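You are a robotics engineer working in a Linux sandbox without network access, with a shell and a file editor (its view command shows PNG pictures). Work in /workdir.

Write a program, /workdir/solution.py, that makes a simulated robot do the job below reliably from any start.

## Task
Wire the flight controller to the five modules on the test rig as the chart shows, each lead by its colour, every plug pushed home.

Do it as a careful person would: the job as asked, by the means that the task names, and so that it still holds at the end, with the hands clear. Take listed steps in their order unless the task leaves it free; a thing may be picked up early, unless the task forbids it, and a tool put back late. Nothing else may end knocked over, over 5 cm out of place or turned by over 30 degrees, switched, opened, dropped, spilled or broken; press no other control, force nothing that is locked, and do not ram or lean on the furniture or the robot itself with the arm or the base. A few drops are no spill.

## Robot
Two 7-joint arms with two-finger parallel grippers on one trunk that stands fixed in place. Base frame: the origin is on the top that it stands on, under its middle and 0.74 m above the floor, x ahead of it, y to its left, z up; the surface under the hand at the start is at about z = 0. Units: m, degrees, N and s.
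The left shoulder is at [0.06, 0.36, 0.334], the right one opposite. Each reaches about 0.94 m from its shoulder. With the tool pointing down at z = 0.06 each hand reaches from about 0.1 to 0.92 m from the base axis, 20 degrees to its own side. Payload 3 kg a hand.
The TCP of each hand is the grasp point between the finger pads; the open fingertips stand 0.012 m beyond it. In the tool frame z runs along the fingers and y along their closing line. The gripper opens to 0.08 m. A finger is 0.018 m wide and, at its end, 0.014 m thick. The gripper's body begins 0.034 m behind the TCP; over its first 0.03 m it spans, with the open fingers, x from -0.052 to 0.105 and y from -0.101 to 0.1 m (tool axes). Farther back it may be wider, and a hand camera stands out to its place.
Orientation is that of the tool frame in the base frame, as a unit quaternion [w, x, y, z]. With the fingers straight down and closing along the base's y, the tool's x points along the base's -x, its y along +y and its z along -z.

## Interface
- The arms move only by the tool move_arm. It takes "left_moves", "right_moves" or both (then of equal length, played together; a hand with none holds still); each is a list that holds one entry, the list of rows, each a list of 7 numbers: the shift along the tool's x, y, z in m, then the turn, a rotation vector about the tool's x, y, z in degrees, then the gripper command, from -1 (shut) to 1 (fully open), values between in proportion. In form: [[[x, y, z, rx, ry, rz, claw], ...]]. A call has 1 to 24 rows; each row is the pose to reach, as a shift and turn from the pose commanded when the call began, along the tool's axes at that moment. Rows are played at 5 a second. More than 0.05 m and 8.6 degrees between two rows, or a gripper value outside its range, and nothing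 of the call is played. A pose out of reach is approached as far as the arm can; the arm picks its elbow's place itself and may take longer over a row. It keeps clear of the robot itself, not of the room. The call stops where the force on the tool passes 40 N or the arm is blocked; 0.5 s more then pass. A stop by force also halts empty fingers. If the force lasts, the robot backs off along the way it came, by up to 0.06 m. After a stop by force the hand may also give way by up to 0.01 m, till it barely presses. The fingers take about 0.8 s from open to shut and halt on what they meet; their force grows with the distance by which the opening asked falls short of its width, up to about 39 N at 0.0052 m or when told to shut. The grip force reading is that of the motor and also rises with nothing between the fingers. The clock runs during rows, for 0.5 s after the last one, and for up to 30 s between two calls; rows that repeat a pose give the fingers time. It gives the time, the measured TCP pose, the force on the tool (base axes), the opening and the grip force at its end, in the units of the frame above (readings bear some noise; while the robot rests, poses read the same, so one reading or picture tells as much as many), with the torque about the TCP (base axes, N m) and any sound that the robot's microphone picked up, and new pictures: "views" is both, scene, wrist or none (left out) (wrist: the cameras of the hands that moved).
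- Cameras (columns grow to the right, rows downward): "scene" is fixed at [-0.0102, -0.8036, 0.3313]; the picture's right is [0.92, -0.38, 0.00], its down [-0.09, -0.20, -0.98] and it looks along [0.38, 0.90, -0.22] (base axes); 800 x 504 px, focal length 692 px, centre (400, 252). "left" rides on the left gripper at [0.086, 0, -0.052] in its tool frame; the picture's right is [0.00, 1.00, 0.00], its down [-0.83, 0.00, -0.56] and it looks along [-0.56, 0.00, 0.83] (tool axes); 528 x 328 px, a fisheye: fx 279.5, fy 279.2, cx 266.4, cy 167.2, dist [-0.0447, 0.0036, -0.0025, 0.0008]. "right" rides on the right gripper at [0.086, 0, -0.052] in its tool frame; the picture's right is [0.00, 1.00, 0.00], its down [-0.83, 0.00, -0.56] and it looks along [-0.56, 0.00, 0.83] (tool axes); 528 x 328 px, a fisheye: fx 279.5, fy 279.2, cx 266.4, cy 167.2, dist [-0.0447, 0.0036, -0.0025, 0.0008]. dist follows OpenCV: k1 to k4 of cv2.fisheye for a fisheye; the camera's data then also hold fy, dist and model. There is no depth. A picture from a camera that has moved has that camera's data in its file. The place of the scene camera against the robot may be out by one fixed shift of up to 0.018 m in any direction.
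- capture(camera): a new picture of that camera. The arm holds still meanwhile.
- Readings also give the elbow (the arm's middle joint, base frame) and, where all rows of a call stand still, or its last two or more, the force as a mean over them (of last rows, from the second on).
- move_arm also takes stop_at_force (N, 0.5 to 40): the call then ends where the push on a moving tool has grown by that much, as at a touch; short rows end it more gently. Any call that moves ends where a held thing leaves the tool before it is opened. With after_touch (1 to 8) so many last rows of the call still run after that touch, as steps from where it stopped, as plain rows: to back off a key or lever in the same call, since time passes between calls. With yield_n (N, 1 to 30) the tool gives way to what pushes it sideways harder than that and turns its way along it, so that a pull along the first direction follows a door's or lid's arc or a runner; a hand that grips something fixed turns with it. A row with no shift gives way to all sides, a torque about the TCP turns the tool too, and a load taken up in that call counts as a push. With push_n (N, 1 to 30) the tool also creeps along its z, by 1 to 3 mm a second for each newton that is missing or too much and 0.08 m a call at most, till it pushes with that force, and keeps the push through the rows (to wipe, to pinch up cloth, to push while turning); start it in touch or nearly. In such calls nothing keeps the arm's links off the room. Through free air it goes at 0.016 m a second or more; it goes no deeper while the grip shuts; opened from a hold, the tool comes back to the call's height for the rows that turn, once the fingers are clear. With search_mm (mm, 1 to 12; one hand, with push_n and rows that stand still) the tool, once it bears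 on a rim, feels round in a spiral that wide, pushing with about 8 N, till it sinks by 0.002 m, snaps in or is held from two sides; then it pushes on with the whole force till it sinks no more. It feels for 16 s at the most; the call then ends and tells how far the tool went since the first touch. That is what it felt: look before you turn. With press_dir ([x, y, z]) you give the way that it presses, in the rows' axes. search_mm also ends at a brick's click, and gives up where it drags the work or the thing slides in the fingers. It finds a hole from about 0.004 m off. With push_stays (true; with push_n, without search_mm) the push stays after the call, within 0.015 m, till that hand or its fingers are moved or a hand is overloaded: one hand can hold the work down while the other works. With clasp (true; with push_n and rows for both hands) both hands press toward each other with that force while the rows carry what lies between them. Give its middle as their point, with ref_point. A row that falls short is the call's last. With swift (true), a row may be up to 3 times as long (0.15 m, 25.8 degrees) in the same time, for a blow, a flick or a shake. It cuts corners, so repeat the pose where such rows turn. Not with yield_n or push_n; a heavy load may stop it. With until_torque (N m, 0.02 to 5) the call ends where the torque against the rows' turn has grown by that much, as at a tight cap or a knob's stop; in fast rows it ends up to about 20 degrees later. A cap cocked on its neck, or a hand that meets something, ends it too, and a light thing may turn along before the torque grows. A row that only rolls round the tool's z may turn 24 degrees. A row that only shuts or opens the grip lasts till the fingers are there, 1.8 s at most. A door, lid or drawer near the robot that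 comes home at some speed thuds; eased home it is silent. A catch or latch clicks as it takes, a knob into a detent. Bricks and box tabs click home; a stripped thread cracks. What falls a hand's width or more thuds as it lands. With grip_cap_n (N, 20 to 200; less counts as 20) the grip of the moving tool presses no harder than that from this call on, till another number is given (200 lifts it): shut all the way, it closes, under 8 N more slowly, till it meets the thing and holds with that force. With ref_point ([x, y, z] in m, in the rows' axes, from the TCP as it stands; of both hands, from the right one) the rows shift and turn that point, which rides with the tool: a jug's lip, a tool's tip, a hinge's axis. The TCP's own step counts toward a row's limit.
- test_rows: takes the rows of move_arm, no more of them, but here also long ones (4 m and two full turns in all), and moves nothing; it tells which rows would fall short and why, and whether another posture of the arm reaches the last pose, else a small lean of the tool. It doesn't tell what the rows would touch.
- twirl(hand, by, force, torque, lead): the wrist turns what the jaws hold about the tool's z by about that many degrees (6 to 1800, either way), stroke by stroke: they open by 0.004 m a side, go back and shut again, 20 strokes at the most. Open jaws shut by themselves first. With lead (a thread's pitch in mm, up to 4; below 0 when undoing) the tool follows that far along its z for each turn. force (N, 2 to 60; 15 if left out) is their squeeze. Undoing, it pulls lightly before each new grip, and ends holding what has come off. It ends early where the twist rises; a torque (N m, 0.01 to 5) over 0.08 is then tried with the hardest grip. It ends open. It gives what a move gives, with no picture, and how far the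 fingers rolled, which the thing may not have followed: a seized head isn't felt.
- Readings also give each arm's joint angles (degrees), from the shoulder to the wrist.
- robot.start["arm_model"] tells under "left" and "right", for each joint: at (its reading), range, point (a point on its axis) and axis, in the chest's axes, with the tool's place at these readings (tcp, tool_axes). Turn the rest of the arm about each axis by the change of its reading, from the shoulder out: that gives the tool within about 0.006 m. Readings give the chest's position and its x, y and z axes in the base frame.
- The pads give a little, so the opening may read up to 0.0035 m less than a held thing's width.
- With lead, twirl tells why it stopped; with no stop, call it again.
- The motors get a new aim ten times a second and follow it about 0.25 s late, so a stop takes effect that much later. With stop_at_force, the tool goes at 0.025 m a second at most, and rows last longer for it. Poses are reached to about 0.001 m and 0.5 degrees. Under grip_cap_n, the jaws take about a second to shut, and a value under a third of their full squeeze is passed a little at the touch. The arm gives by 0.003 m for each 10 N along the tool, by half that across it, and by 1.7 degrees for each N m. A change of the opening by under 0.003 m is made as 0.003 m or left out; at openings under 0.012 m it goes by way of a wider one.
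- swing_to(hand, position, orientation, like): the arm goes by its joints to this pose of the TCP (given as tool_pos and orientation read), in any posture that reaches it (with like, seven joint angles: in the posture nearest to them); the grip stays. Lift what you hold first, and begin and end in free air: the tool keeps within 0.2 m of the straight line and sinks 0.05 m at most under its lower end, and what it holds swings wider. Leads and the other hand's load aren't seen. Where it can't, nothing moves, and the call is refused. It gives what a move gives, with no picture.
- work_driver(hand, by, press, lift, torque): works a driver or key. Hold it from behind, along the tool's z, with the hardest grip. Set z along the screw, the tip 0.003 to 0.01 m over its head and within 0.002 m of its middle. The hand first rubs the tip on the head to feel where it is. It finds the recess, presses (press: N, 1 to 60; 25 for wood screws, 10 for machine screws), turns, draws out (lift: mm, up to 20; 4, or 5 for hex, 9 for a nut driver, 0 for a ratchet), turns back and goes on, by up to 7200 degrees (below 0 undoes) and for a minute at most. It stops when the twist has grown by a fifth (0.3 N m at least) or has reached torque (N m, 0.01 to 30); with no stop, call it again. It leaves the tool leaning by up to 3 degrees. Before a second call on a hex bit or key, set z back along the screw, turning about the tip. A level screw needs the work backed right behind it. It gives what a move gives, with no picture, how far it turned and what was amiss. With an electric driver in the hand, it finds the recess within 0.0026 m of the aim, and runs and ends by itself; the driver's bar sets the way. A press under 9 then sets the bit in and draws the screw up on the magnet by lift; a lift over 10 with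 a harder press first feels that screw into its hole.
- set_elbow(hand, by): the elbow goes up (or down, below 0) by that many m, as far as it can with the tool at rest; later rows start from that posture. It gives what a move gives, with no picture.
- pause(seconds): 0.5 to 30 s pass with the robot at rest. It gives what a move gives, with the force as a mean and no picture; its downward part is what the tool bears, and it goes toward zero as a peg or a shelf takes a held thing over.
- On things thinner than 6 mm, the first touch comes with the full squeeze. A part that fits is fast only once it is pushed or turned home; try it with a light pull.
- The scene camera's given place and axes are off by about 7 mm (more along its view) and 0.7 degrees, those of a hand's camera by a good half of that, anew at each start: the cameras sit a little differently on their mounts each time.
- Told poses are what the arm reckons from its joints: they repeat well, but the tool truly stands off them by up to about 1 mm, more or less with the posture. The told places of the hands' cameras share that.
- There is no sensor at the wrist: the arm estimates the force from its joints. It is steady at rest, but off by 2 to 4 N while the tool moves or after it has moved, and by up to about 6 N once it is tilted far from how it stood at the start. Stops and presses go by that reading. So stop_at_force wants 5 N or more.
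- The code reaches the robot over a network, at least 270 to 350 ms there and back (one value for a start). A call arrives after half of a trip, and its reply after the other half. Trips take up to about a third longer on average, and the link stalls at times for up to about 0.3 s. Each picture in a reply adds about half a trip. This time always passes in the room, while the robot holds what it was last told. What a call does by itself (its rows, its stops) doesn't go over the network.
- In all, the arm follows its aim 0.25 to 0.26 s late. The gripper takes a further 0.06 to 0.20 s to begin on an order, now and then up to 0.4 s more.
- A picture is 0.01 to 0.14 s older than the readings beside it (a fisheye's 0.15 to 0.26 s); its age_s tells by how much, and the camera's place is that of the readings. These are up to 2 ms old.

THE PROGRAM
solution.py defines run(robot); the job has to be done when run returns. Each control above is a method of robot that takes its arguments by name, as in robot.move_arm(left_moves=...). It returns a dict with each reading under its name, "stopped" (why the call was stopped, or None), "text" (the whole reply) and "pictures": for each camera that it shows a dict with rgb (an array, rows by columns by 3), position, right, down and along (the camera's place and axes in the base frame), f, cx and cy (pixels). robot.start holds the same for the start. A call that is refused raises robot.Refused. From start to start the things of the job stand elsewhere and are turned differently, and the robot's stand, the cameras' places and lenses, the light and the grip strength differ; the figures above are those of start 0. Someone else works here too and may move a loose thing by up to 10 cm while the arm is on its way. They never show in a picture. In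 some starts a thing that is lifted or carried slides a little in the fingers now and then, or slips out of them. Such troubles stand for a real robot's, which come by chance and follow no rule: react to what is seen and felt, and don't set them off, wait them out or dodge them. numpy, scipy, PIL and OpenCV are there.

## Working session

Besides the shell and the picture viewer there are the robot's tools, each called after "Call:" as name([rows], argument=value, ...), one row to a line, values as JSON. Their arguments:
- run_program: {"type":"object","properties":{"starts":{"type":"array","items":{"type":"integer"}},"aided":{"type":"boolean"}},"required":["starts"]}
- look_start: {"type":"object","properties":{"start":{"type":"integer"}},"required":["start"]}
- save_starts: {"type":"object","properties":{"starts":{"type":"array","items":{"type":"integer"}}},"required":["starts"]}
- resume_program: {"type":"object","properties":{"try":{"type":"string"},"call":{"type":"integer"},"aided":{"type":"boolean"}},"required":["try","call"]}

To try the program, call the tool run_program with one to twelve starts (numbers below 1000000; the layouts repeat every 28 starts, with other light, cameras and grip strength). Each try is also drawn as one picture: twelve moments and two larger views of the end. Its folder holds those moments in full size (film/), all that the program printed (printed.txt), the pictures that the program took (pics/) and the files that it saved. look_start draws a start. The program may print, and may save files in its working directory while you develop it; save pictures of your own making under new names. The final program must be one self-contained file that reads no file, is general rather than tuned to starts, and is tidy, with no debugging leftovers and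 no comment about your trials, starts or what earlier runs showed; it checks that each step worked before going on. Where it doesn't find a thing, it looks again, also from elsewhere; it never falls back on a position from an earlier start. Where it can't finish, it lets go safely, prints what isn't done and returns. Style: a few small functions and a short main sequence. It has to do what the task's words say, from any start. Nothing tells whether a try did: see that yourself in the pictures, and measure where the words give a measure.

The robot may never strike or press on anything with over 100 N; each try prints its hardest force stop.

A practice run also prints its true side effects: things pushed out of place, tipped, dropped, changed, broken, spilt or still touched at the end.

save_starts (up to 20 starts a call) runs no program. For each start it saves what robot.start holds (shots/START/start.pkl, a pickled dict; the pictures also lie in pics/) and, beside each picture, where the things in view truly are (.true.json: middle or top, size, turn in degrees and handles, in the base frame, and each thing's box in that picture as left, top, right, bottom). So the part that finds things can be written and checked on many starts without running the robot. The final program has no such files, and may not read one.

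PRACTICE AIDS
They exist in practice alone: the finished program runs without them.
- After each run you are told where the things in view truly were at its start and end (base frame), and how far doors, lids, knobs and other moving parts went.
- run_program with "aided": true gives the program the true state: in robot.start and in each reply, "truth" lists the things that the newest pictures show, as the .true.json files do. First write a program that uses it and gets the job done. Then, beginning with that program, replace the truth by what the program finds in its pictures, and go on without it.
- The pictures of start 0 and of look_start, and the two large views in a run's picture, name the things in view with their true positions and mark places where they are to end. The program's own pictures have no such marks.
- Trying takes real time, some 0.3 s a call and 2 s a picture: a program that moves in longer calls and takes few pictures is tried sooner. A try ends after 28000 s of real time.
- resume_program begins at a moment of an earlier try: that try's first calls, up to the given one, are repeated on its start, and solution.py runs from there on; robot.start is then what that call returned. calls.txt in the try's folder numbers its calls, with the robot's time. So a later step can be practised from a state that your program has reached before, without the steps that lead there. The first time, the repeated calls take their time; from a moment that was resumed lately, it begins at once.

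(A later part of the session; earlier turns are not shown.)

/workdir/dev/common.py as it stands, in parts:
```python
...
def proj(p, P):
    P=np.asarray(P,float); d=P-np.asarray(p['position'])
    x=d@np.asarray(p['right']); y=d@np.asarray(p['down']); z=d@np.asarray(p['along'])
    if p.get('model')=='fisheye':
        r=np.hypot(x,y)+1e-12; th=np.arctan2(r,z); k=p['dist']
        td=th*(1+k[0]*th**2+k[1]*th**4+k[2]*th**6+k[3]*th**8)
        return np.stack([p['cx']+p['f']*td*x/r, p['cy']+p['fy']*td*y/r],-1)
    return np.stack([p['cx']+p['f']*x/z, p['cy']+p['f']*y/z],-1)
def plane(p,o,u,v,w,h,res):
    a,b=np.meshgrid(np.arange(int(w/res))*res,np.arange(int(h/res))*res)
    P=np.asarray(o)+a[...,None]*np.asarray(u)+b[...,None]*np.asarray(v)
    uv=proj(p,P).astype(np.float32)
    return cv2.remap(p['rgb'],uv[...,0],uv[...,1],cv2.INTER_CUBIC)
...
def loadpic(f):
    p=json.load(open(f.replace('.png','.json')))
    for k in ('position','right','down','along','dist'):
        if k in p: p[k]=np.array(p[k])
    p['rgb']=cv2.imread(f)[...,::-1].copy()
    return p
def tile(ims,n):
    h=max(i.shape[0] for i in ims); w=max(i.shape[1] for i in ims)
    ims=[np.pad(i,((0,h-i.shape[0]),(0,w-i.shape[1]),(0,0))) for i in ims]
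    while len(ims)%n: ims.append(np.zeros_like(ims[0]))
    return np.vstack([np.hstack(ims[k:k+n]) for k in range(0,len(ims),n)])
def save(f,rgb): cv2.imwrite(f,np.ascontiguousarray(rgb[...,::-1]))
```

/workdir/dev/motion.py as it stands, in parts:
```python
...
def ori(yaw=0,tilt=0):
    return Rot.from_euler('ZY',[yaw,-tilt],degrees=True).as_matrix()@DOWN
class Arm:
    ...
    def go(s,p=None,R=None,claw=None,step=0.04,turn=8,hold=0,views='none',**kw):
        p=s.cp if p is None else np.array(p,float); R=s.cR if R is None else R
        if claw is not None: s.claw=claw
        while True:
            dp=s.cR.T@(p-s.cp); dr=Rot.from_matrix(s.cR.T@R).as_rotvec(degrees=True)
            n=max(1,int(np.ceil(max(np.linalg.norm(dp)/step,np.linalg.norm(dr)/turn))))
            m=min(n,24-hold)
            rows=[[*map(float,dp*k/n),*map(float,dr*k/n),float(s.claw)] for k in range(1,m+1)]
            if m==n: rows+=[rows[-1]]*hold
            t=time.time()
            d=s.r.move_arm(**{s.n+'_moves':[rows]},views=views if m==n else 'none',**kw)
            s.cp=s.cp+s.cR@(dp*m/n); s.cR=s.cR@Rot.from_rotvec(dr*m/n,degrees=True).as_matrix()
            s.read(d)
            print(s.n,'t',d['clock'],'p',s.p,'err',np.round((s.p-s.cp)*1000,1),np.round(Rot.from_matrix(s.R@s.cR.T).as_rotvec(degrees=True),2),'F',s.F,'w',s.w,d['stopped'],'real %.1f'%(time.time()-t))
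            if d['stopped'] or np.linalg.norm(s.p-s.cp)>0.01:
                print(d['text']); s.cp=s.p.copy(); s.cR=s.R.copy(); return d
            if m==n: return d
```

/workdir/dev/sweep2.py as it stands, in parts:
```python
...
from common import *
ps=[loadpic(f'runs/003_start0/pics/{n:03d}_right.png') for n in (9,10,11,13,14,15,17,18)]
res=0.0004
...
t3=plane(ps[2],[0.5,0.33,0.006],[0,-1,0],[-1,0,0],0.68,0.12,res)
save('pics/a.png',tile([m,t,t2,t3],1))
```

View /workdir/runs/004_start0/film.png

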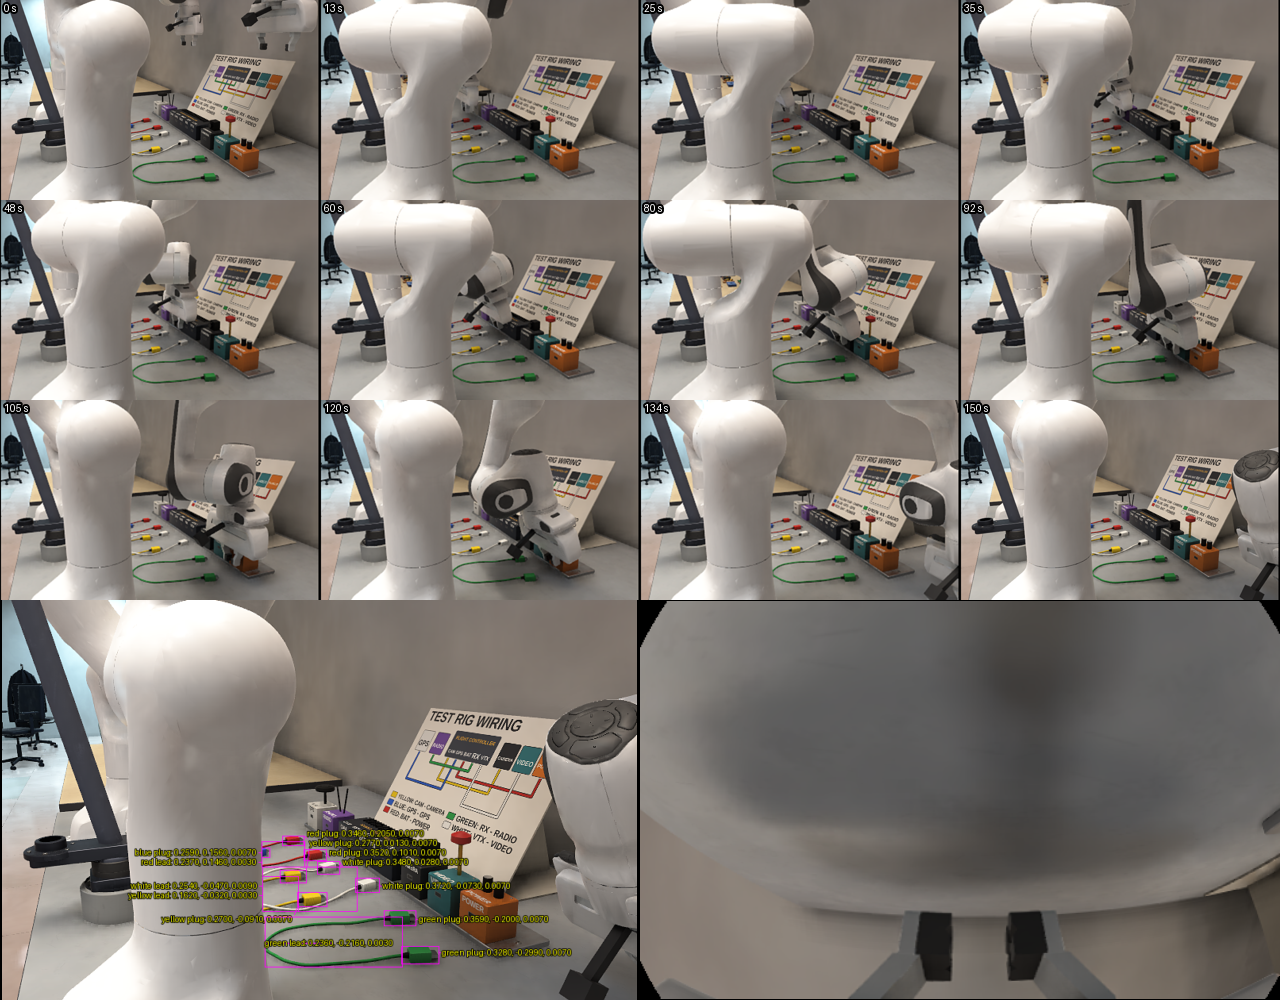

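```bash
cd /workdir; python3 -m pip list 2>/dev/null | head -40; cat > dev/t.py <<'E'
import sys; sys.path.insert(0,'dev')
from common import *
res=0.0002
ims=[]
for n,c,h in [(20,(0.359,-0.2),-17),(21,(0.359,-0.2),-17),(25,(0.328,-0.299),-17),(25,(0.359,-0.2),-17),(20,(0.328,-0.299),-17),(3,(0.359,-0.2),-17)]:
    p=loadpic(f'runs/003_start0/pics/{n:03d}_right.png')
    p['position']=p['position']+np.array([p['along'][0],p['along'][1],0])/np.hypot(*p['along'][:2])*-0.004*(1 if n!=3 else 1)+[0,0,-0.002]
    a=np.array([np.cos(np.radians(h)),np.sin(np.radians(h)),0]); l=np.array([-a[1],a[0],0])
    for z in (0.014,0.0095):
        o=np.array([*c,z])+a*0.04+l*0.025
        im=plane(p,o,-l,-a,0.05,0.08,res)
        im=np.ascontiguousarray((255*(im/255.)**0.7).astype(np.uint8))
        for k in range(0,81,5): cv2.line(im,(0,k*5),(10,k*5),(255,255,0)); cv2.putText(im,str(40-k),(12,k*5+4),0,0.35,(255,255,0))
        for k in range(0,51,5): cv2.line(im,(k*5,0),(k*5,10),(255,255,0))
        ims.append(im)
save('pics/a.png',tile(ims[::2]+ims[1::2],6))
E
python3 dev/t.py
```

```text
(no output)
```

View /workdir/pics/a.png

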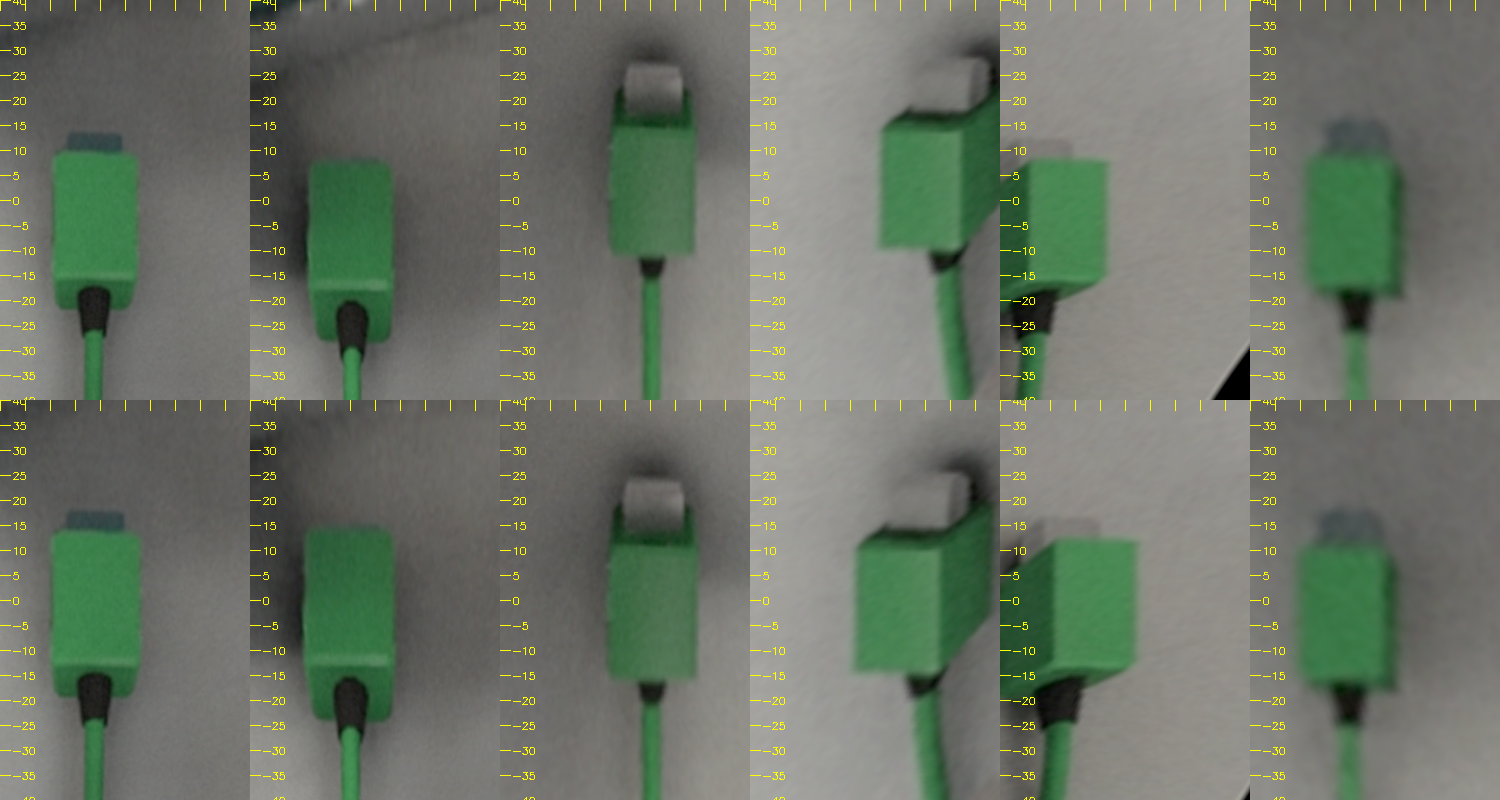

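```bash
cd /workdir; cat >> dev/motion.py <<'E'
def plugs(d,col):
    return [(t['centre'],t['yaw'],t['tilt']) for t in d.get('truth',{}).get('things',[]) if t['name']==col+' plug'] if isinstance(d.get('truth'),dict) else [(t['centre'],t['yaw'],t['tilt']) for t in d.get('truth',[]) if t['name']==col+' plug']
def claw(w): return w/0.04-1
def brief(d): print('   >>',[l for l in d['text'].split('\n') if not l.startswith(('left_','right_','chest','clock','truth'))], {k:v for k,v in d.items() if k.endswith('gripper_force') or k.endswith('torque')})
E
sed -i "s/print(d\['text'\]); s.cp/brief(d); s.cp/" dev/motion.py
cat dev/motion.py > solution.py; cat >> solution.py <<'E'
def run(robot):
    L=Arm(robot,'left'); R=Arm(robot,'right')
    print(robot.start['truth'])
    R.go([0.4,-0.62,0.33]); L.go([0.35,0.2,0.3])
    T=22; h=np.radians(-17); a=np.array([np.cos(h),np.sin(h),0])
    g=np.array([0.359,-0.2,0.0158])-a*0.006
    L.go(g+[0,0,0.06],ori(-17,T),claw=claw(0.034),hold=1,views='wrist')
    L.go(g,step=0.015,hold=1,views='wrist')
    brief(L.go(claw=-1,hold=4,views='wrist'))
    L.go(g+[0,0,0.04],step=0.015,hold=1,views='both'); print(plugs(L.d,'green'))
    L.go([0.36,-0.11,0.056],ori(0,T),step=0.015,hold=1,views='both'); print(plugs(L.d,'green'))
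    y=-0.0155; z=0.034+0.0088
    L.go([0.37,y,z],step=0.015,hold=1,views='both'); print(plugs(L.d,'green'))
    L.go([0.38,y,z-0.01],step=0.015,hold=1,views='wrist'); print(plugs(L.d,'green'))
    L.go([0.382,y,z],step=0.015,hold=1,views='wrist'); print(plugs(L.d,'green'))
    for x in np.arange(0.384,0.4041,0.002):
        brief(L.go([x,y,z],hold=2))
        if L.F[0]<-25: break
    L.go(hold=1,views='both'); print(plugs(L.d,'green'))
E
```

```text
(no output)
```

Call:
run_program(starts=[0], aided=true)

```text
start 0: the program ran to its end; ended at 40 s after 22 calls; force stops 0; side effects: rig green lead a is still touched; picture: runs/005_start0/film.png
truly, at the start (base frame, m): yellow lead middle [0.162, -0.032, 0.003]; yellow plug middle [0.277, 0.013, 0.007], turned -94.0 degrees; yellow plug middle [0.27, -0.091, 0.007], turned -94.0 degrees; blue plug middle [0.259, 0.156, 0.007], turned -68.0 degrees; red lead middle [0.237, 0.146, 0.003]; red plug middle [0.346, 0.205, 0.007], turned -87.0 degrees; red plug middle [0.352, 0.101, 0.007], turned -86.0 degrees; green lead middle [0.236, -0.216, 0.003]; green plug middle [0.359, -0.2, 0.007], turned -107.0 degrees; green plug middle [0.328, -0.299, 0.007], turned -107.0 degrees; white lead middle [0.254, -0.047, 0.009]; white plug middle [0.348, 0.028, 0.007], turned -76.0 degrees; white plug middle [0.372, -0.073, 0.007], turned -76.0 degrees; wiring chart middle [0.619, 0.0, 0.133], turned -90.0 degrees
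truly, at the end (base frame, m): yellow lead middle [0.162, -0.032, 0.003]; yellow plug middle [0.277, 0.013, 0.007], turned -94.0 degrees; yellow plug middle [0.27, -0.091, 0.007], turned -94.0 degrees; blue plug middle [0.259, 0.156, 0.007], turned -68.0 degrees; red lead middle [0.237, 0.146, 0.003]; red plug middle [0.346, 0.205, 0.007], turned -87.0 degrees; red plug middle [0.352, 0.101, 0.007], turned -86.0 degrees; green lead middle [0.281, -0.124, 0.012]; green plug middle [0.402, -0.015, 0.035], turned -90.0 degrees; green plug middle [0.33, -0.295, 0.007], turned -144.0 degrees; white lead middle [0.254, -0.047, 0.009]; white plug middle [0.348, 0.028, 0.007], turned -76.0 degrees; white plug middle [0.372, -0.073, 0.007], turned -76.0 degrees; wiring chart middle [0.619, 0.0, 0.133], turned -90.0 degrees
0.2 p [ 0.3886 -0.0152  0.0436] err [-3.4  0.3  0.8] [ 0.04  0.1  -0.22] F [-8.9  1.3  0.8] w 0.0172 None real 1.6
   >> ["left joints allow a turn about the tool's z of: [330.0, -110.0]"] {'left_torque': [0.0, 0.09, 0.09], 'left_gripper_force': 39.3, 'right_torque': [0.07, 0.18, 0.07], 'right_gripper_force': 0.1}
left t 31.7 p [ 0.389  -0.0152  0.0436] err [-5.   0.3  0.8] [ 0.04  0.21 -0.22] F [-13.9   3.    1.4] w 0.0172 None real 1.8
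   >> ["left joints allow a turn about the tool's z of: [330.0, -110.0]"] {'left_torque': [-0.03, 0.09, 0.09], 'left_gripper_force': 38.7, 'right_torque': [0.06, 0.17, 0.07], 'right_gripper_force': 0.0}
left t 33.1 p [ 0.3905 -0.0154  0.0435] err [-5.5  0.1  0.7] [ 0.04  0.21 -0.22] F [-14.    0.9   1.2] w 0.0172 None real 2.1
   >> ["left joints allow a turn about the tool's z of: [330.0, -110.0]"] {'left_torque': [0.14, 0.14, 0.18], 'left_gripper_force': 38.9, 'right_torque': [0.05, 0.17, 0.06], 'right_gripper_force': 0.0}
left t 34.5 p [ 0.3915 -0.0153  0.0437] err [-6.5  0.2  0.9] [ 0.07  0.32 -0.34] F [-18.    1.2   2.4] w 0.0172 None real 1.7
   >> ["left joints allow a turn about the tool's z of: [320.0, -110.0]"] {'left_torque': [0.19, 0.09, 0.22], 'left_gripper_force': 38.8, 'right_torque': [0.06, 0.17, 0.07], 'right_gripper_force': 0.0}
left t 35.9 p [ 0.3916 -0.0153  0.0438] err [-8.4  0.2  1. ] [ 0.04  0.44 -0.23] F [-22.6   3.3   3.5] w 0.0172 None real 1.2
   >> ["left joints allow a turn about the tool's z of: [320.0, -110.0]"] {'left_torque': [0.22, 0.11, 0.25], 'left_gripper_force': 38.9, 'right_torque': [0.07, 0.17, 0.07], 'right_gripper_force': 0.2}
left t 37.3 p [ 0.3954 -0.0154  0.044 ] err [-6.6  0.1  1.2] [ 0.07  0.44 -0.34] F [-18.4   3.    4.4] w 0.0172 None real 2.0
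   >> ["left joints allow a turn about the tool's z of: [320.0, -110.0]", 'heard: snap'] {'left_torque': [0.21, 0.24, 0.19], 'left_gripper_force': 38.9, 'right_torque': [0.07, 0.19, 0.06], 'right_gripper_force': 0.0}
left t 38.7 p [ 0.3954 -0.0154  0.0441] err [-8.6  0.1  1.3] [ 0.04  0.55 -0.23] F [-22.5   4.3   4.9] w 0.0172 None real 1.5
   >> ["left joints allow a turn about the tool's z of: [320.0, -110.0]"] {'left_torque': [0.2, 0.29, 0.29], 'left_gripper_force': 38.8, 'right_torque': [0.06, 0.19, 0.06], 'right_gripper_force': 0.1}
left t 39.9 p [ 0.3955 -0.0154  0.0441] err [-8.5  0.1  1.3] [ 0.04  0.57 -0.22] F [-22.6   4.2   5. ] w 0.0172 None real 1.9
[([0.402, -0.015, 0.035], -90.0, 92), ([0.33, -0.295, 0.007], -144.0, 90)]
```

```bash
cd /workdir; grep -v "^\[{" runs/005_start0/printed.txt | sed -e "s/'right_torque.*//" -e 's/"left joints allow[^"]*"//' | cut -c1-150 | head -48;  cat > dev/show.py <<'E'
import sys; sys.path.insert(0,'/workdir/dev')
from common import *
run=glob.glob(f'/workdir/runs/{sys.argv[1]}*')[0]
fs=[f for f in sorted(glob.glob(run+'/pics/*.png')) if 'scene' not in f and '/000_' not in f]
if len(sys.argv)>3: fs=[f for f in fs if int(sys.argv[2])<=int(f.split('/')[-1].split('_')[0])<=int(sys.argv[3])]
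ims=[cv2.putText(loadpic(f)['rgb'][::-1,::-1].copy(),f.split('/')[-1][:-4],(5,320),0,0.6,(255,0,255),2) for f in fs]
save('/workdir/pics/a.png',tile(ims[:20],3 if len(ims)<=12 else 4))
E
python3 dev/show.py 005
```

```text
right t 2.9 p [ 0.3998 -0.6206  0.3301] err [-0.2 -0.6  0.1] [ 0.23 -0.11  0.  ] F [ 0.4  0.3 -0.3] w 0.0799 None real 1.4
left t 5.1 p [0.349  0.2003 0.2995] err [-1.   0.3 -0.5] [ 0.11 -0.23  0.11] F [ 0.8 -1.2  2.1] w 0.0799 None real 1.1
left t 8.5 p [ 0.3528 -0.1986  0.0756] err [-0.5 -0.4 -0.2] [ 0.28  0.04 -0.05] F [-0.7 -0.3  1.5] w 0.0342 None real 2.4
left t 10.7 p [ 0.3528 -0.1974  0.0156] err [-0.5  0.8 -0.2] [ 0.15 -0.05 -0.07] F [-0.3 -0.9  1.6] w 0.0342 None real 1.6
left t 13.1 p [ 0.3528 -0.1974  0.0158] err [-0.5  0.8  0. ] [ 0.15 -0.05 -0.07] F [-0.1 -0.9  1.8] w 0.0172 None real 2.3
   >> [] {'left_torque': [0.16, 0.28, -0.11], 'left_gripper_force': 39.5, 
left t 14.8 p [ 0.353  -0.1979  0.056 ] err [-0.3  0.3  0.2] [ 0.15 -0.05 -0.07] F [-0.7 -1.7 -0.9] w 0.0172 None real 3.1
[([0.359, -0.2, 0.047], -107.0, 90), ([0.328, -0.299, 0.007], -107.0, 90)]
left t 17.4 p [ 0.3599 -0.1094  0.0556] err [-0.1  0.6 -0.4] [-0.11 -0.01 -0.02] F [-0.1 -2.8  0.6] w 0.0172 None real 4.7
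[([0.366, -0.109, 0.047], -90.0, 90), ([0.328, -0.299, 0.007], -112.0, 90)]
left t 20.1 p [ 0.3696 -0.0151  0.0434] err [-0.4  0.4  0.6] [-0.09 -0.15 -0.13] F [ 0.7 -2.6  1.6] w 0.0172 None real 5.4
[([0.376, -0.015, 0.034], -90.0, 90), ([0.33, -0.296, 0.007], -139.0, 90)]
left t 21.6 p [ 0.3801 -0.015   0.0328] err [0.1 0.5 0. ] [-0.09 -0.01 -0.13] F [-0.8 -1.3  1.5] w 0.0172 None real 2.6
[([0.386, -0.015, 0.024], -90.0, 90), ([0.33, -0.295, 0.007], -140.0, 90)]
left t 23.0 p [ 0.3819 -0.0147  0.0426] err [-0.1  0.8 -0.2] [-0.11 -0.01 -0.02] F [ 0.6 -1.9 -1. ] w 0.0172 None real 2.6
[([0.388, -0.015, 0.034], -90.0, 90), ([0.33, -0.295, 0.007], -141.0, 90)]
left t 24.6 p [ 0.3839 -0.0155  0.0427] err [-0.1  0.  -0.1] [-0.09 -0.01 -0.13] F [-0.2 -1.1  0.4] w 0.0172 None real 1.8
   >> [] {'left_torque': [0.05, 0.17, -0.02], 'left_gripper_force': 39.1, 
left t 26.0 p [ 0.3861 -0.0153  0.0424] err [ 0.1  0.2 -0.4] [-0.09 -0.01 -0.13] F [ 0.6 -1.3  1.5] w 0.0172 None real 1.7
   >> [] {'left_torque': [0.06, 0.21, -0.01], 'left_gripper_force': 39.1, 
left t 27.4 p [ 0.3873 -0.0153  0.0436] err [-0.7  0.2  0.8] [-0.11 -0.15 -0.02] F [-2.5 -0.9  1.3] w 0.0172 None real 2.3
   >> [] {'left_torque': [0.09, -0.04, 0.08], 'left_gripper_force': 38.8, 
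left t 28.8 p [ 0.3881 -0.0154  0.0436] err [-1.9  0.1  0.8] [-0.07 -0.01 -0.25] F [-4.8 -1.4  0.3] w 0.0172 None real 1.6
   >> [] {'left_torque': [0.09, 0.08, 0.07], 'left_gripper_force': 39.6, 
left t 30.2 p [ 0.3886 -0.0152  0.0436] err [-3.4  0.3  0.8] [ 0.04  0.1  -0.22] F [-8.9  1.3  0.8] w 0.0172 None real 1.6
   >> [] {'left_torque': [0.0, 0.09, 0.09], 'left_gripper_force': 39.3, 
left t 31.7 p [ 0.389  -0.0152  0.0436] err [-5.   0.3  0.8] [ 0.04  0.21 -0.22] F [-13.9   3.    1.4] w 0.0172 None real 1.8
   >> [] {'left_torque': [-0.03, 0.09, 0.09], 'left_gripper_force': 38.7, 
left t 33.1 p [ 0.3905 -0.0154  0.0435] err [-5.5  0.1  0.7] [ 0.04  0.21 -0.22] F [-14.    0.9   1.2] w 0.0172 None real 2.1
   >> [] {'left_torque': [0.14, 0.14, 0.18], 'left_gripper_force': 38.9, 
left t 34.5 p [ 0.3915 -0.0153  0.0437] err [-6.5  0.2  0.9] [ 0.07  0.32 -0.34] F [-18.    1.2   2.4] w 0.0172 None real 1.7
   >> [] {'left_torque': [0.19, 0.09, 0.22], 'left_gripper_force': 38.8, 
left t 35.9 p [ 0.3916 -0.0153  0.0438] err [-8.4  0.2  1. ] [ 0.04  0.44 -0.23] F [-22.6   3.3   3.5] w 0.0172 None real 1.2
   >> [] {'left_torque': [0.22, 0.11, 0.25], 'left_gripper_force': 38.9, 
left t 37.3 p [ 0.3954 -0.0154  0.044 ] err [-6.6  0.1  1.2] [ 0.07  0.44 -0.34] F [-18.4   3.    4.4] w 0.0172 None real 2.0
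   >> [, 'heard: snap'] {'left_torque': [0.21, 0.24, 0.19], 'left_gripper_force': 38.9, 
left t 38.7 p [ 0.3954 -0.0154  0.0441] err [-8.6  0.1  1.3] [ 0.04  0.55 -0.23] F [-22.5   4.3   4.9] w 0.0172 None real 1.5
   >> [] {'left_torque': [0.2, 0.29, 0.29], 'left_gripper_force': 38.8, 
left t 39.9 p [ 0.3955 -0.0154  0.0441] err [-8.5  0.1  1.3] [ 0.04  0.57 -0.22] F [-22.6   4.2   5. ] w 0.0172 None real 1.9
[([0.402, -0.015, 0.035], -90.0, 92), ([0.33, -0.295, 0.007], -144.0, 90)]
```

View /workdir/pics/a.png

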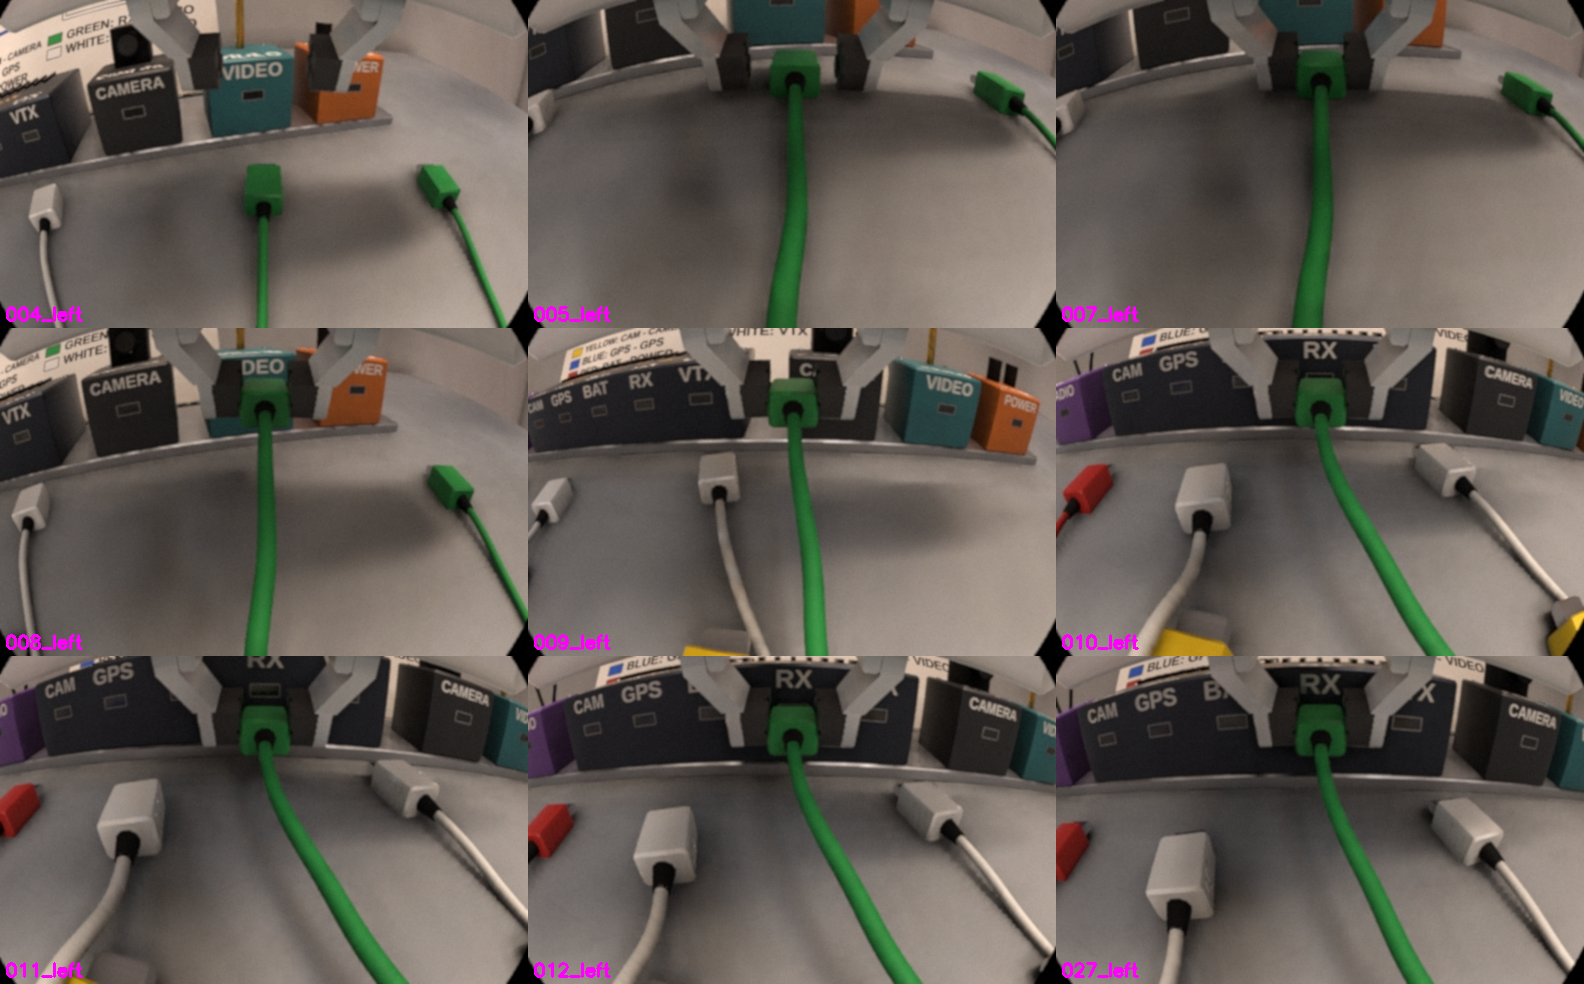

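View /workdir/runs/005_start0/film.png

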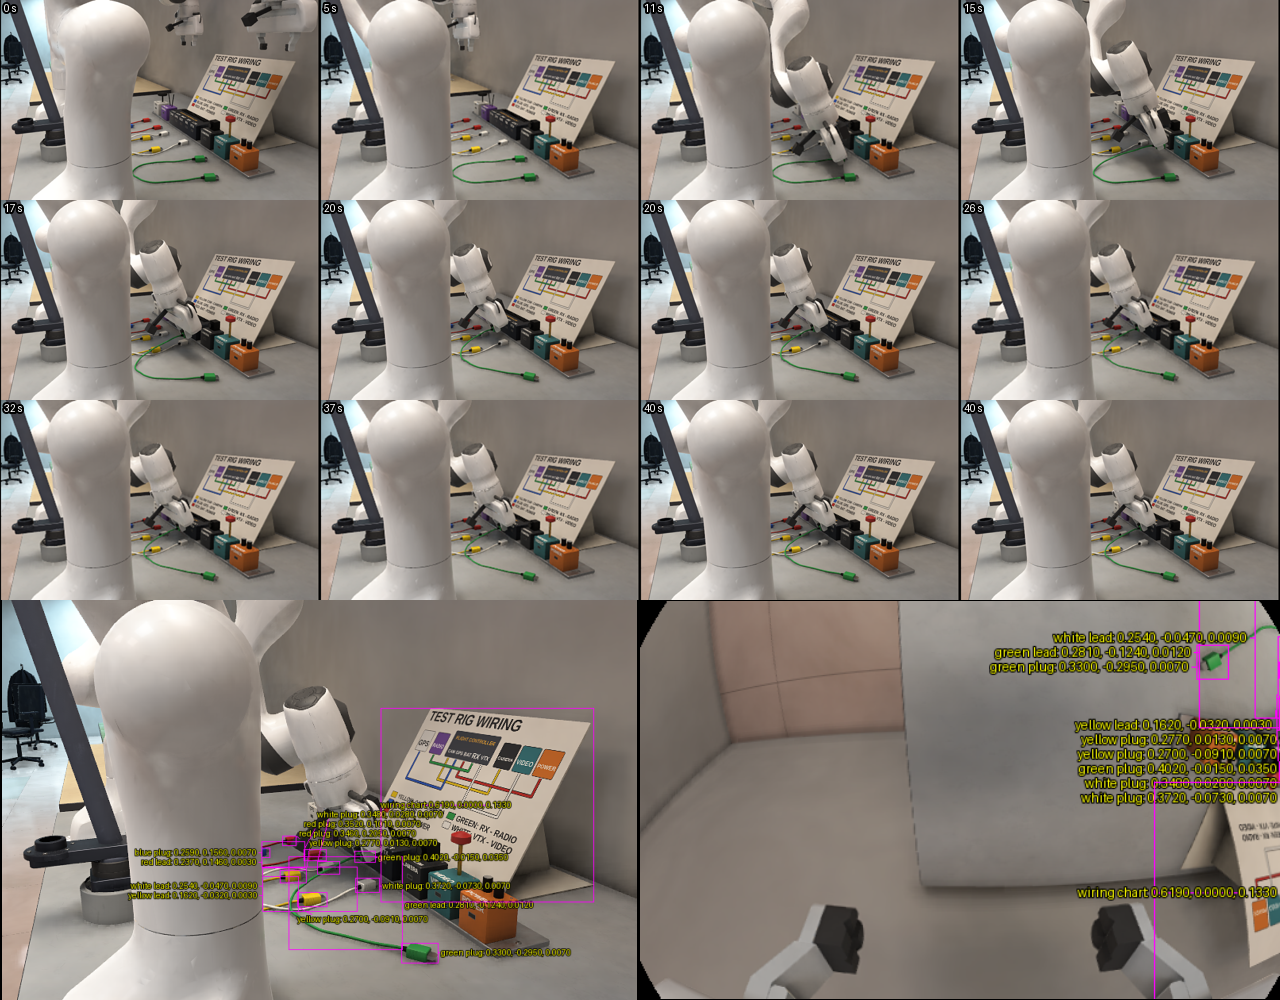

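```bash
cd /workdir; cat runs/005_start0/calls.txt | sed -n 8,12p; sed -i 's/^def brief.*/def brief(d): print("   >>",[l[:260] for l in d["text"].split("\\n") if not l.startswith(("left_","right_","chest","clock","truth","left joints","right joints"))])/' dev/motion.py
cat dev/motion.py > solution.py; cat >> solution.py <<'E'
def run(robot):
    L=Arm(robot,'left'); L.claw=-1
    T=22
    y=-0.015; z=0.035+0.0088
    L.go([0.382,y,z],ori(0,T))
    for dy,dz in [(0,0),(0,1),(0,2),(0,3),(0,-1),(0,-2),(0,-3),(1,0),(2,0),(3,0),(-1,0),(-2,0),(-3,0)]:
        print('###',dy,dz)
        p=np.array([0.382,y+dy/1000,z+dz/1000])
        L.go(p,hold=1)
        brief(L.go(p+[0.0105,0,0],step=0.0015,hold=2))
        L.go(p,step=0.004)
    L.go(hold=1,views='wrist'); print(plugs(L.d,'green'))
    for dy,dz in [(0,3),(-3,-2)]:
        print('### search',dy,dz)
        p=np.array([0.384,y+dy/1000,z+dz/1000])
        L.go(p,hold=1)
        brief(L.go(hold=2,push_n=30,search_mm=5,press_dir=list(map(float,L.cR.T@[1,0,0])),views='wrist')); print(plugs(L.d,'green'))
        L.cp=L.p.copy()
        for k in range(1,7):
            brief(L.go(L.cp-[0.004,0,0],hold=1,step=0.002))
        L.go(hold=1,views='wrist'); print(plugs(L.d,'green'))
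E
```

```text
8 20.1 s move_arm
9 21.6 s move_arm
10 23.0 s move_arm
11 24.6 s move_arm
12 26.0 s move_arm
```

Call:
resume_program(try="005_start0", call=10, aided=true)

```text
start 0: the program ran to its end; ended at 138 s after 59 calls; force stops 0; side effects: rig green lead a is still touched; picture: runs/006_start0/film.png
truly, at the start (base frame, m): yellow lead middle [0.162, -0.032, 0.003]; yellow plug middle [0.277, 0.013, 0.007], turned -94.0 degrees; yellow plug middle [0.27, -0.091, 0.007], turned -94.0 degrees; blue plug middle [0.259, 0.156, 0.007], turned -68.0 degrees; red lead middle [0.237, 0.146, 0.003]; red plug middle [0.346, 0.205, 0.007], turned -87.0 degrees; red plug middle [0.352, 0.101, 0.007], turned -86.0 degrees; green lead middle [0.236, -0.216, 0.003]; green plug middle [0.359, -0.2, 0.007], turned -107.0 degrees; green plug middle [0.328, -0.299, 0.007], turned -107.0 degrees; white lead middle [0.254, -0.047, 0.009]; white plug middle [0.348, 0.028, 0.007], turned -76.0 degrees; white plug middle [0.372, -0.073, 0.007], turned -76.0 degrees; wiring chart middle [0.619, 0.0, 0.133], turned -90.0 degrees
truly, at the end (base frame, m): yellow lead middle [0.162, -0.032, 0.003]; yellow plug middle [0.277, 0.013, 0.007], turned -94.0 degrees; yellow plug middle [0.27, -0.091, 0.007], turned -94.0 degrees; blue plug middle [0.259, 0.156, 0.007], turned -68.0 degrees; red lead middle [0.237, 0.146, 0.003]; red plug middle [0.346, 0.205, 0.007], turned -87.0 degrees; red plug middle [0.352, 0.101, 0.007], turned -86.0 degrees; green lead middle [0.267, -0.124, 0.014]; green plug middle [0.374, -0.015, 0.037], turned -91.0 degrees; green plug middle [0.33, -0.294, 0.007], turned -147.0 degrees; white lead middle [0.253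, -0.047, 0.009]; white plug middle [0.348, 0.028, 0.007], turned -76.0 degrees; white plug middle [0.372, -0.073, 0.007], turned -76.0 degrees; wiring chart middle [0.619, 0.0, 0.133], turned -90.0 degrees
-1.5  0.4] w 0.0172 None real 3.1
   >> ['heard: pop']
left t 112.5 p [ 0.3802 -0.0151  0.046 ] err [ 0.6 -0.2  0. ] [ 0.11 -0.    0.02] F [ 2.3 -0.6  1.5] w 0.0172 None real 2.3
   >> []
left t 114.1 p [ 0.3762 -0.0149  0.0462] err [0.6 0.  0.2] [ 0.11 -0.    0.02] F [ 2.7 -0.9  0.5] w 0.0172 None real 2.8
   >> []
left t 115.7 p [ 0.3719 -0.0149  0.046 ] err [0.3 0.  0. ] [ 0.11 -0.    0.02] F [ 1.5 -1.6  0.6] w 0.0172 None real 2.5
   >> []
left t 116.9 p [ 0.3719 -0.0149  0.046 ] err [0.3 0.  0. ] [ 0.11 -0.    0.02] F [ 1.5 -1.6  0.6] w 0.0172 None real 1.9
[([0.378, -0.015, 0.037], -91.0, 86), ([0.33, -0.294, 0.007], -146.0, 90)]
### search -3 -2
left t 118.3 p [ 0.3843 -0.0175  0.042 ] err [0.3 0.5 0.2] [ 0.11 -0.    0.02] F [-0.7 -2.1  0.8] w 0.0172 None real 2.0
left t 126.7 p [ 0.3923 -0.0149  0.0465] err [8.3 3.1 4.7] [ 0.77  1.63 -0.32] F [-2.6  0.5 -0.3] w 0.0172 stopped in row 3 (left hand): it sank and bears again, or is held from two sides; the commanded pose is now the measured one real 18.3
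   >> ['the left tool went since the first touch: [0.0053, 0.0036, 0.0042]', 'stopped in row 3 (left hand): it sank and bears again, or is held from two sides; the commanded pose is now the measured one']
   >> ['the left tool went since the first touch: [0.0053, 0.0036, 0.0042]', 'stopped in row 3 (left hand): it sank and bears again, or is held from two sides; the commanded pose is now the measured one']
[([0.398, -0.015, 0.037], -91.0, 86), ([0.33, -0.294, 0.007], -146.0, 90)]
left t 128.4 p [ 0.3922 -0.0149  0.0464] err [ 3.9  0.  -0.1] [-0.23 -0.13 -0.04] F [ 9.4 -3.1 -2.4] w 0.0172 None real 1.9
   >> []
left t 130.0 p [ 0.3846 -0.015   0.0469] err [ 0.3 -0.1  0.4] [0.11 0.11 0.02] F [ 1.8 -1.2  0.9] w 0.0172 None real 2.8
   >> []
left t 131.6 p [ 0.3806 -0.0153  0.0467] err [ 0.3 -0.4  0.2] [ 0.13  0.11 -0.09] F [ 0.6 -0.3  0.5] w 0.0172 None real 2.3
   >> []
left t 133.2 p [ 0.3765 -0.0143  0.046 ] err [ 0.2  0.6 -0.5] [0.11 0.11 0.02] F [ 0.8 -0.4  0.7] w 0.0172 None real 2.7
   >> []
left t 134.8 p [ 0.3719 -0.0148  0.0462] err [-0.4  0.1 -0.3] [ 0.13  0.11 -0.09] F [ 1.3 -1.6  0.1] w 0.0172 None real 2.4
   >> []
left t 136.5 p [ 0.3687 -0.0147  0.0463] err [ 0.4  0.2 -0.2] [ 0.13  0.11 -0.09] F [ 1.1 -1.1  0.9] w 0.0172 None real 2.4
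   >> []
left t 137.7 p [ 0.3688 -0.0146  0.0462] err [ 0.5  0.3 -0.3] [ 0.13  0.11 -0.09] F [ 1.1 -1.1  0.9] w 0.0172 None real 1.8
[([0.374, -0.015, 0.037], -91.0, 85), ([0.33, -0.294, 0.007], -147.0, 90)]
```

```bash
cd /workdir; grep -vE "^   >> \[\]" runs/006_start0/printed.txt | awk '/###/{print;n=0;s=($2=="search");next}{n++; if(n==2||/>>/||/^\[/||(s&&n<10))print}' | sed 's/w 0.0172//' | cut -c1-170 | head -48
```

```text
### 0 0
left t 28.2 p [ 0.3888 -0.0153  0.0442] err [-3.7 -0.3  0.4] [-0.07  0.21 -0.25] F [-10.9   0.8   1.3]  None real 4.3
### 0 1
left t 33.7 p [ 0.3889 -0.0155  0.0444] err [-3.6 -0.5 -0.4] [-0.07  0.32 -0.25] F [-9.6 -1.8 -0.6]  None real 4.7
### 0 2
left t 39.1 p [ 0.389  -0.0154  0.0448] err [-3.5 -0.4 -1. ] [-0.09  0.32 -0.13] F [-7.6  0.  -0.4]  None real 4.2
### 0 3
left t 44.6 p [ 0.3893 -0.0152  0.046 ] err [-3.2 -0.2 -0.8] [ 0.04  0.32 -0.23] F [-7.2 -0.6  0. ]  None real 4.7
### 0 -1
left t 50.0 p [ 0.3867 -0.0154  0.0431] err [-5.8 -0.4  0.3] [ 0.02  0.32 -0.11] F [-12.8   1.5   4.1]  None real 3.4
### 0 -2
left t 55.4 p [ 0.3869 -0.0156  0.0415] err [-5.6 -0.6 -0.3] [ 0.04  0.44 -0.23] F [-13.6   0.8   0.4]  None real 3.5
### 0 -3
left t 60.9 p [ 0.3867 -0.0155  0.0403] err [-5.8 -0.5 -0.5] [ 0.04  0.21 -0.22] F [-14.2   2.8   2.1]  None real 3.7
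### 1 0
left t 66.3 p [ 0.3892 -0.015   0.0446] err [-3.3 -1.   0.8] [-0.05 -0.01 -0.36] F [-10.3  -0.6   4.4]  None real 4.5
### 2 0
left t 71.7 p [ 0.3868 -0.0133  0.0435] err [-5.7 -0.3 -0.3] [ 0.04  0.44 -0.23] F [-12.9  -0.9   1.1]  None real 3.6
### 3 0
left t 77.2 p [ 0.3868 -0.013   0.0433] err [-5.7 -1.  -0.5] [ 0.04  0.44 -0.23] F [-13.9  -0.1   1.9]  None real 4.3
### -1 0
left t 82.6 p [ 0.3891 -0.0156  0.0447] err [-3.4  0.4  0.9] [0.22 0.21 0.04] F [-7.9  3.8  3.9]  None real 4.7
### -2 0
left t 88.1 p [ 0.3869 -0.0178  0.0436] err [-5.6 -0.8 -0.2] [ 0.04  0.44 -0.23] F [-14.6   1.    2.4]  None real 3.7
### -3 0
left t 93.5 p [ 0.3868 -0.0186  0.0443] err [-5.7 -0.6  0.5] [ 0.07  0.44 -0.34] F [-13.8   2.4   3.2]  None real 3.8
[([0.388, -0.018, 0.035], -90.0, 91), ([0.33, -0.294, 0.007], -145.0, 90)]
### search 0 3
left t 97.5 p [ 0.3836 -0.0154  0.0466] err [-0.4 -0.4 -0.2] [-0.   0.1  0. ] F [ 0.2 -1.5 -0.7]  None real 1.7
left t 105.8 p [ 0.3956 -0.0149  0.046 ] err [11.6  0.1 -0.8] [ 0.35  1.61 -1.22] F [ 0.1 -0.4  0.6]  stopped in row 3 (left hand): it sank and bears again, or is held fr
   >> ['the left tool went since the first touch: [0.0069, 0.0007, 0.0003]', 'heard: snap', 'stopped in row 3 (left hand): it sank and bears again, or is held from two si
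   >> ['the left tool went since the first touch: [0.0069, 0.0007, 0.0003]', 'heard: snap', 'stopped in row 3 (left hand): it sank and bears again, or is held from two si
[([0.401, -0.015, 0.037], -91.0, 87), ([0.33, -0.294, 0.007], -146.0, 90)]
left t 107.6 p [ 0.3955 -0.0149  0.0459] err [ 3.9  0.  -0.1] [ 0.09 -0.34  0.13] F [11.7 -2.3 -1.3]  None real 1.9
left t 109.2 p [ 0.3935 -0.0146  0.0459] err [ 5.9  0.3 -0.1] [ 0.09 -0.45  0.13] F [13.3 -4.4 -0.1]  None real 2.3
left t 110.8 p [ 0.3835 -0.0153  0.0463] err [-0.1 -0.4  0.3] [ 0.11 -0.    0.02] F [ 1.4 -1.5  0.4]  None real 3.1
   >> ['heard: pop']
[([0.378, -0.015, 0.037], -91.0, 86), ([0.33, -0.294, 0.007], -146.0, 90)]
### search -3 -2
left t 118.3 p [ 0.3843 -0.0175  0.042 ] err [0.3 0.5 0.2] [ 0.11 -0.    0.02] F [-0.7 -2.1  0.8]  None real 2.0
left t 126.7 p [ 0.3923 -0.0149  0.0465] err [8.3 3.1 4.7] [ 0.77  1.63 -0.32] F [-2.6  0.5 -0.3]  stopped in row 3 (left hand): it sank and bears again, or is held from 
   >> ['the left tool went since the first touch: [0.0053, 0.0036, 0.0042]', 'stopped in row 3 (left hand): it sank and bears again, or is held from two sides; the comman
   >> ['the left tool went since the first touch: [0.0053, 0.0036, 0.0042]', 'stopped in row 3 (left hand): it sank and bears again, or is held from two sides; the comman
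[([0.398, -0.015, 0.037], -91.0, 86), ([0.33, -0.294, 0.007], -146.0, 90)]
left t 128.4 p [ 0.3922 -0.0149  0.0464] err [ 3.9  0.  -0.1] [-0.23 -0.13 -0.04] F [ 9.4 -3.1 -2.4]  None real 1.9
left t 130.0 p [ 0.3846 -0.015   0.0469] err [ 0.3 -0.1  0.4] [0.11 0.11 0.02] F [ 1.8 -1.2  0.9]  None real 2.8
left t 131.6 p [ 0.3806 -0.0153  0.0467] err [ 0.3 -0.4  0.2] [ 0.13  0.11 -0.09] F [ 0.6 -0.3  0.5]  None real 2.3
left t 133.2 p [ 0.3765 -0.0143  0.046 ] err [ 0.2  0.6 -0.5] [0.11 0.11 0.02] F [ 0.8 -0.4  0.7]  None real 2.7
```

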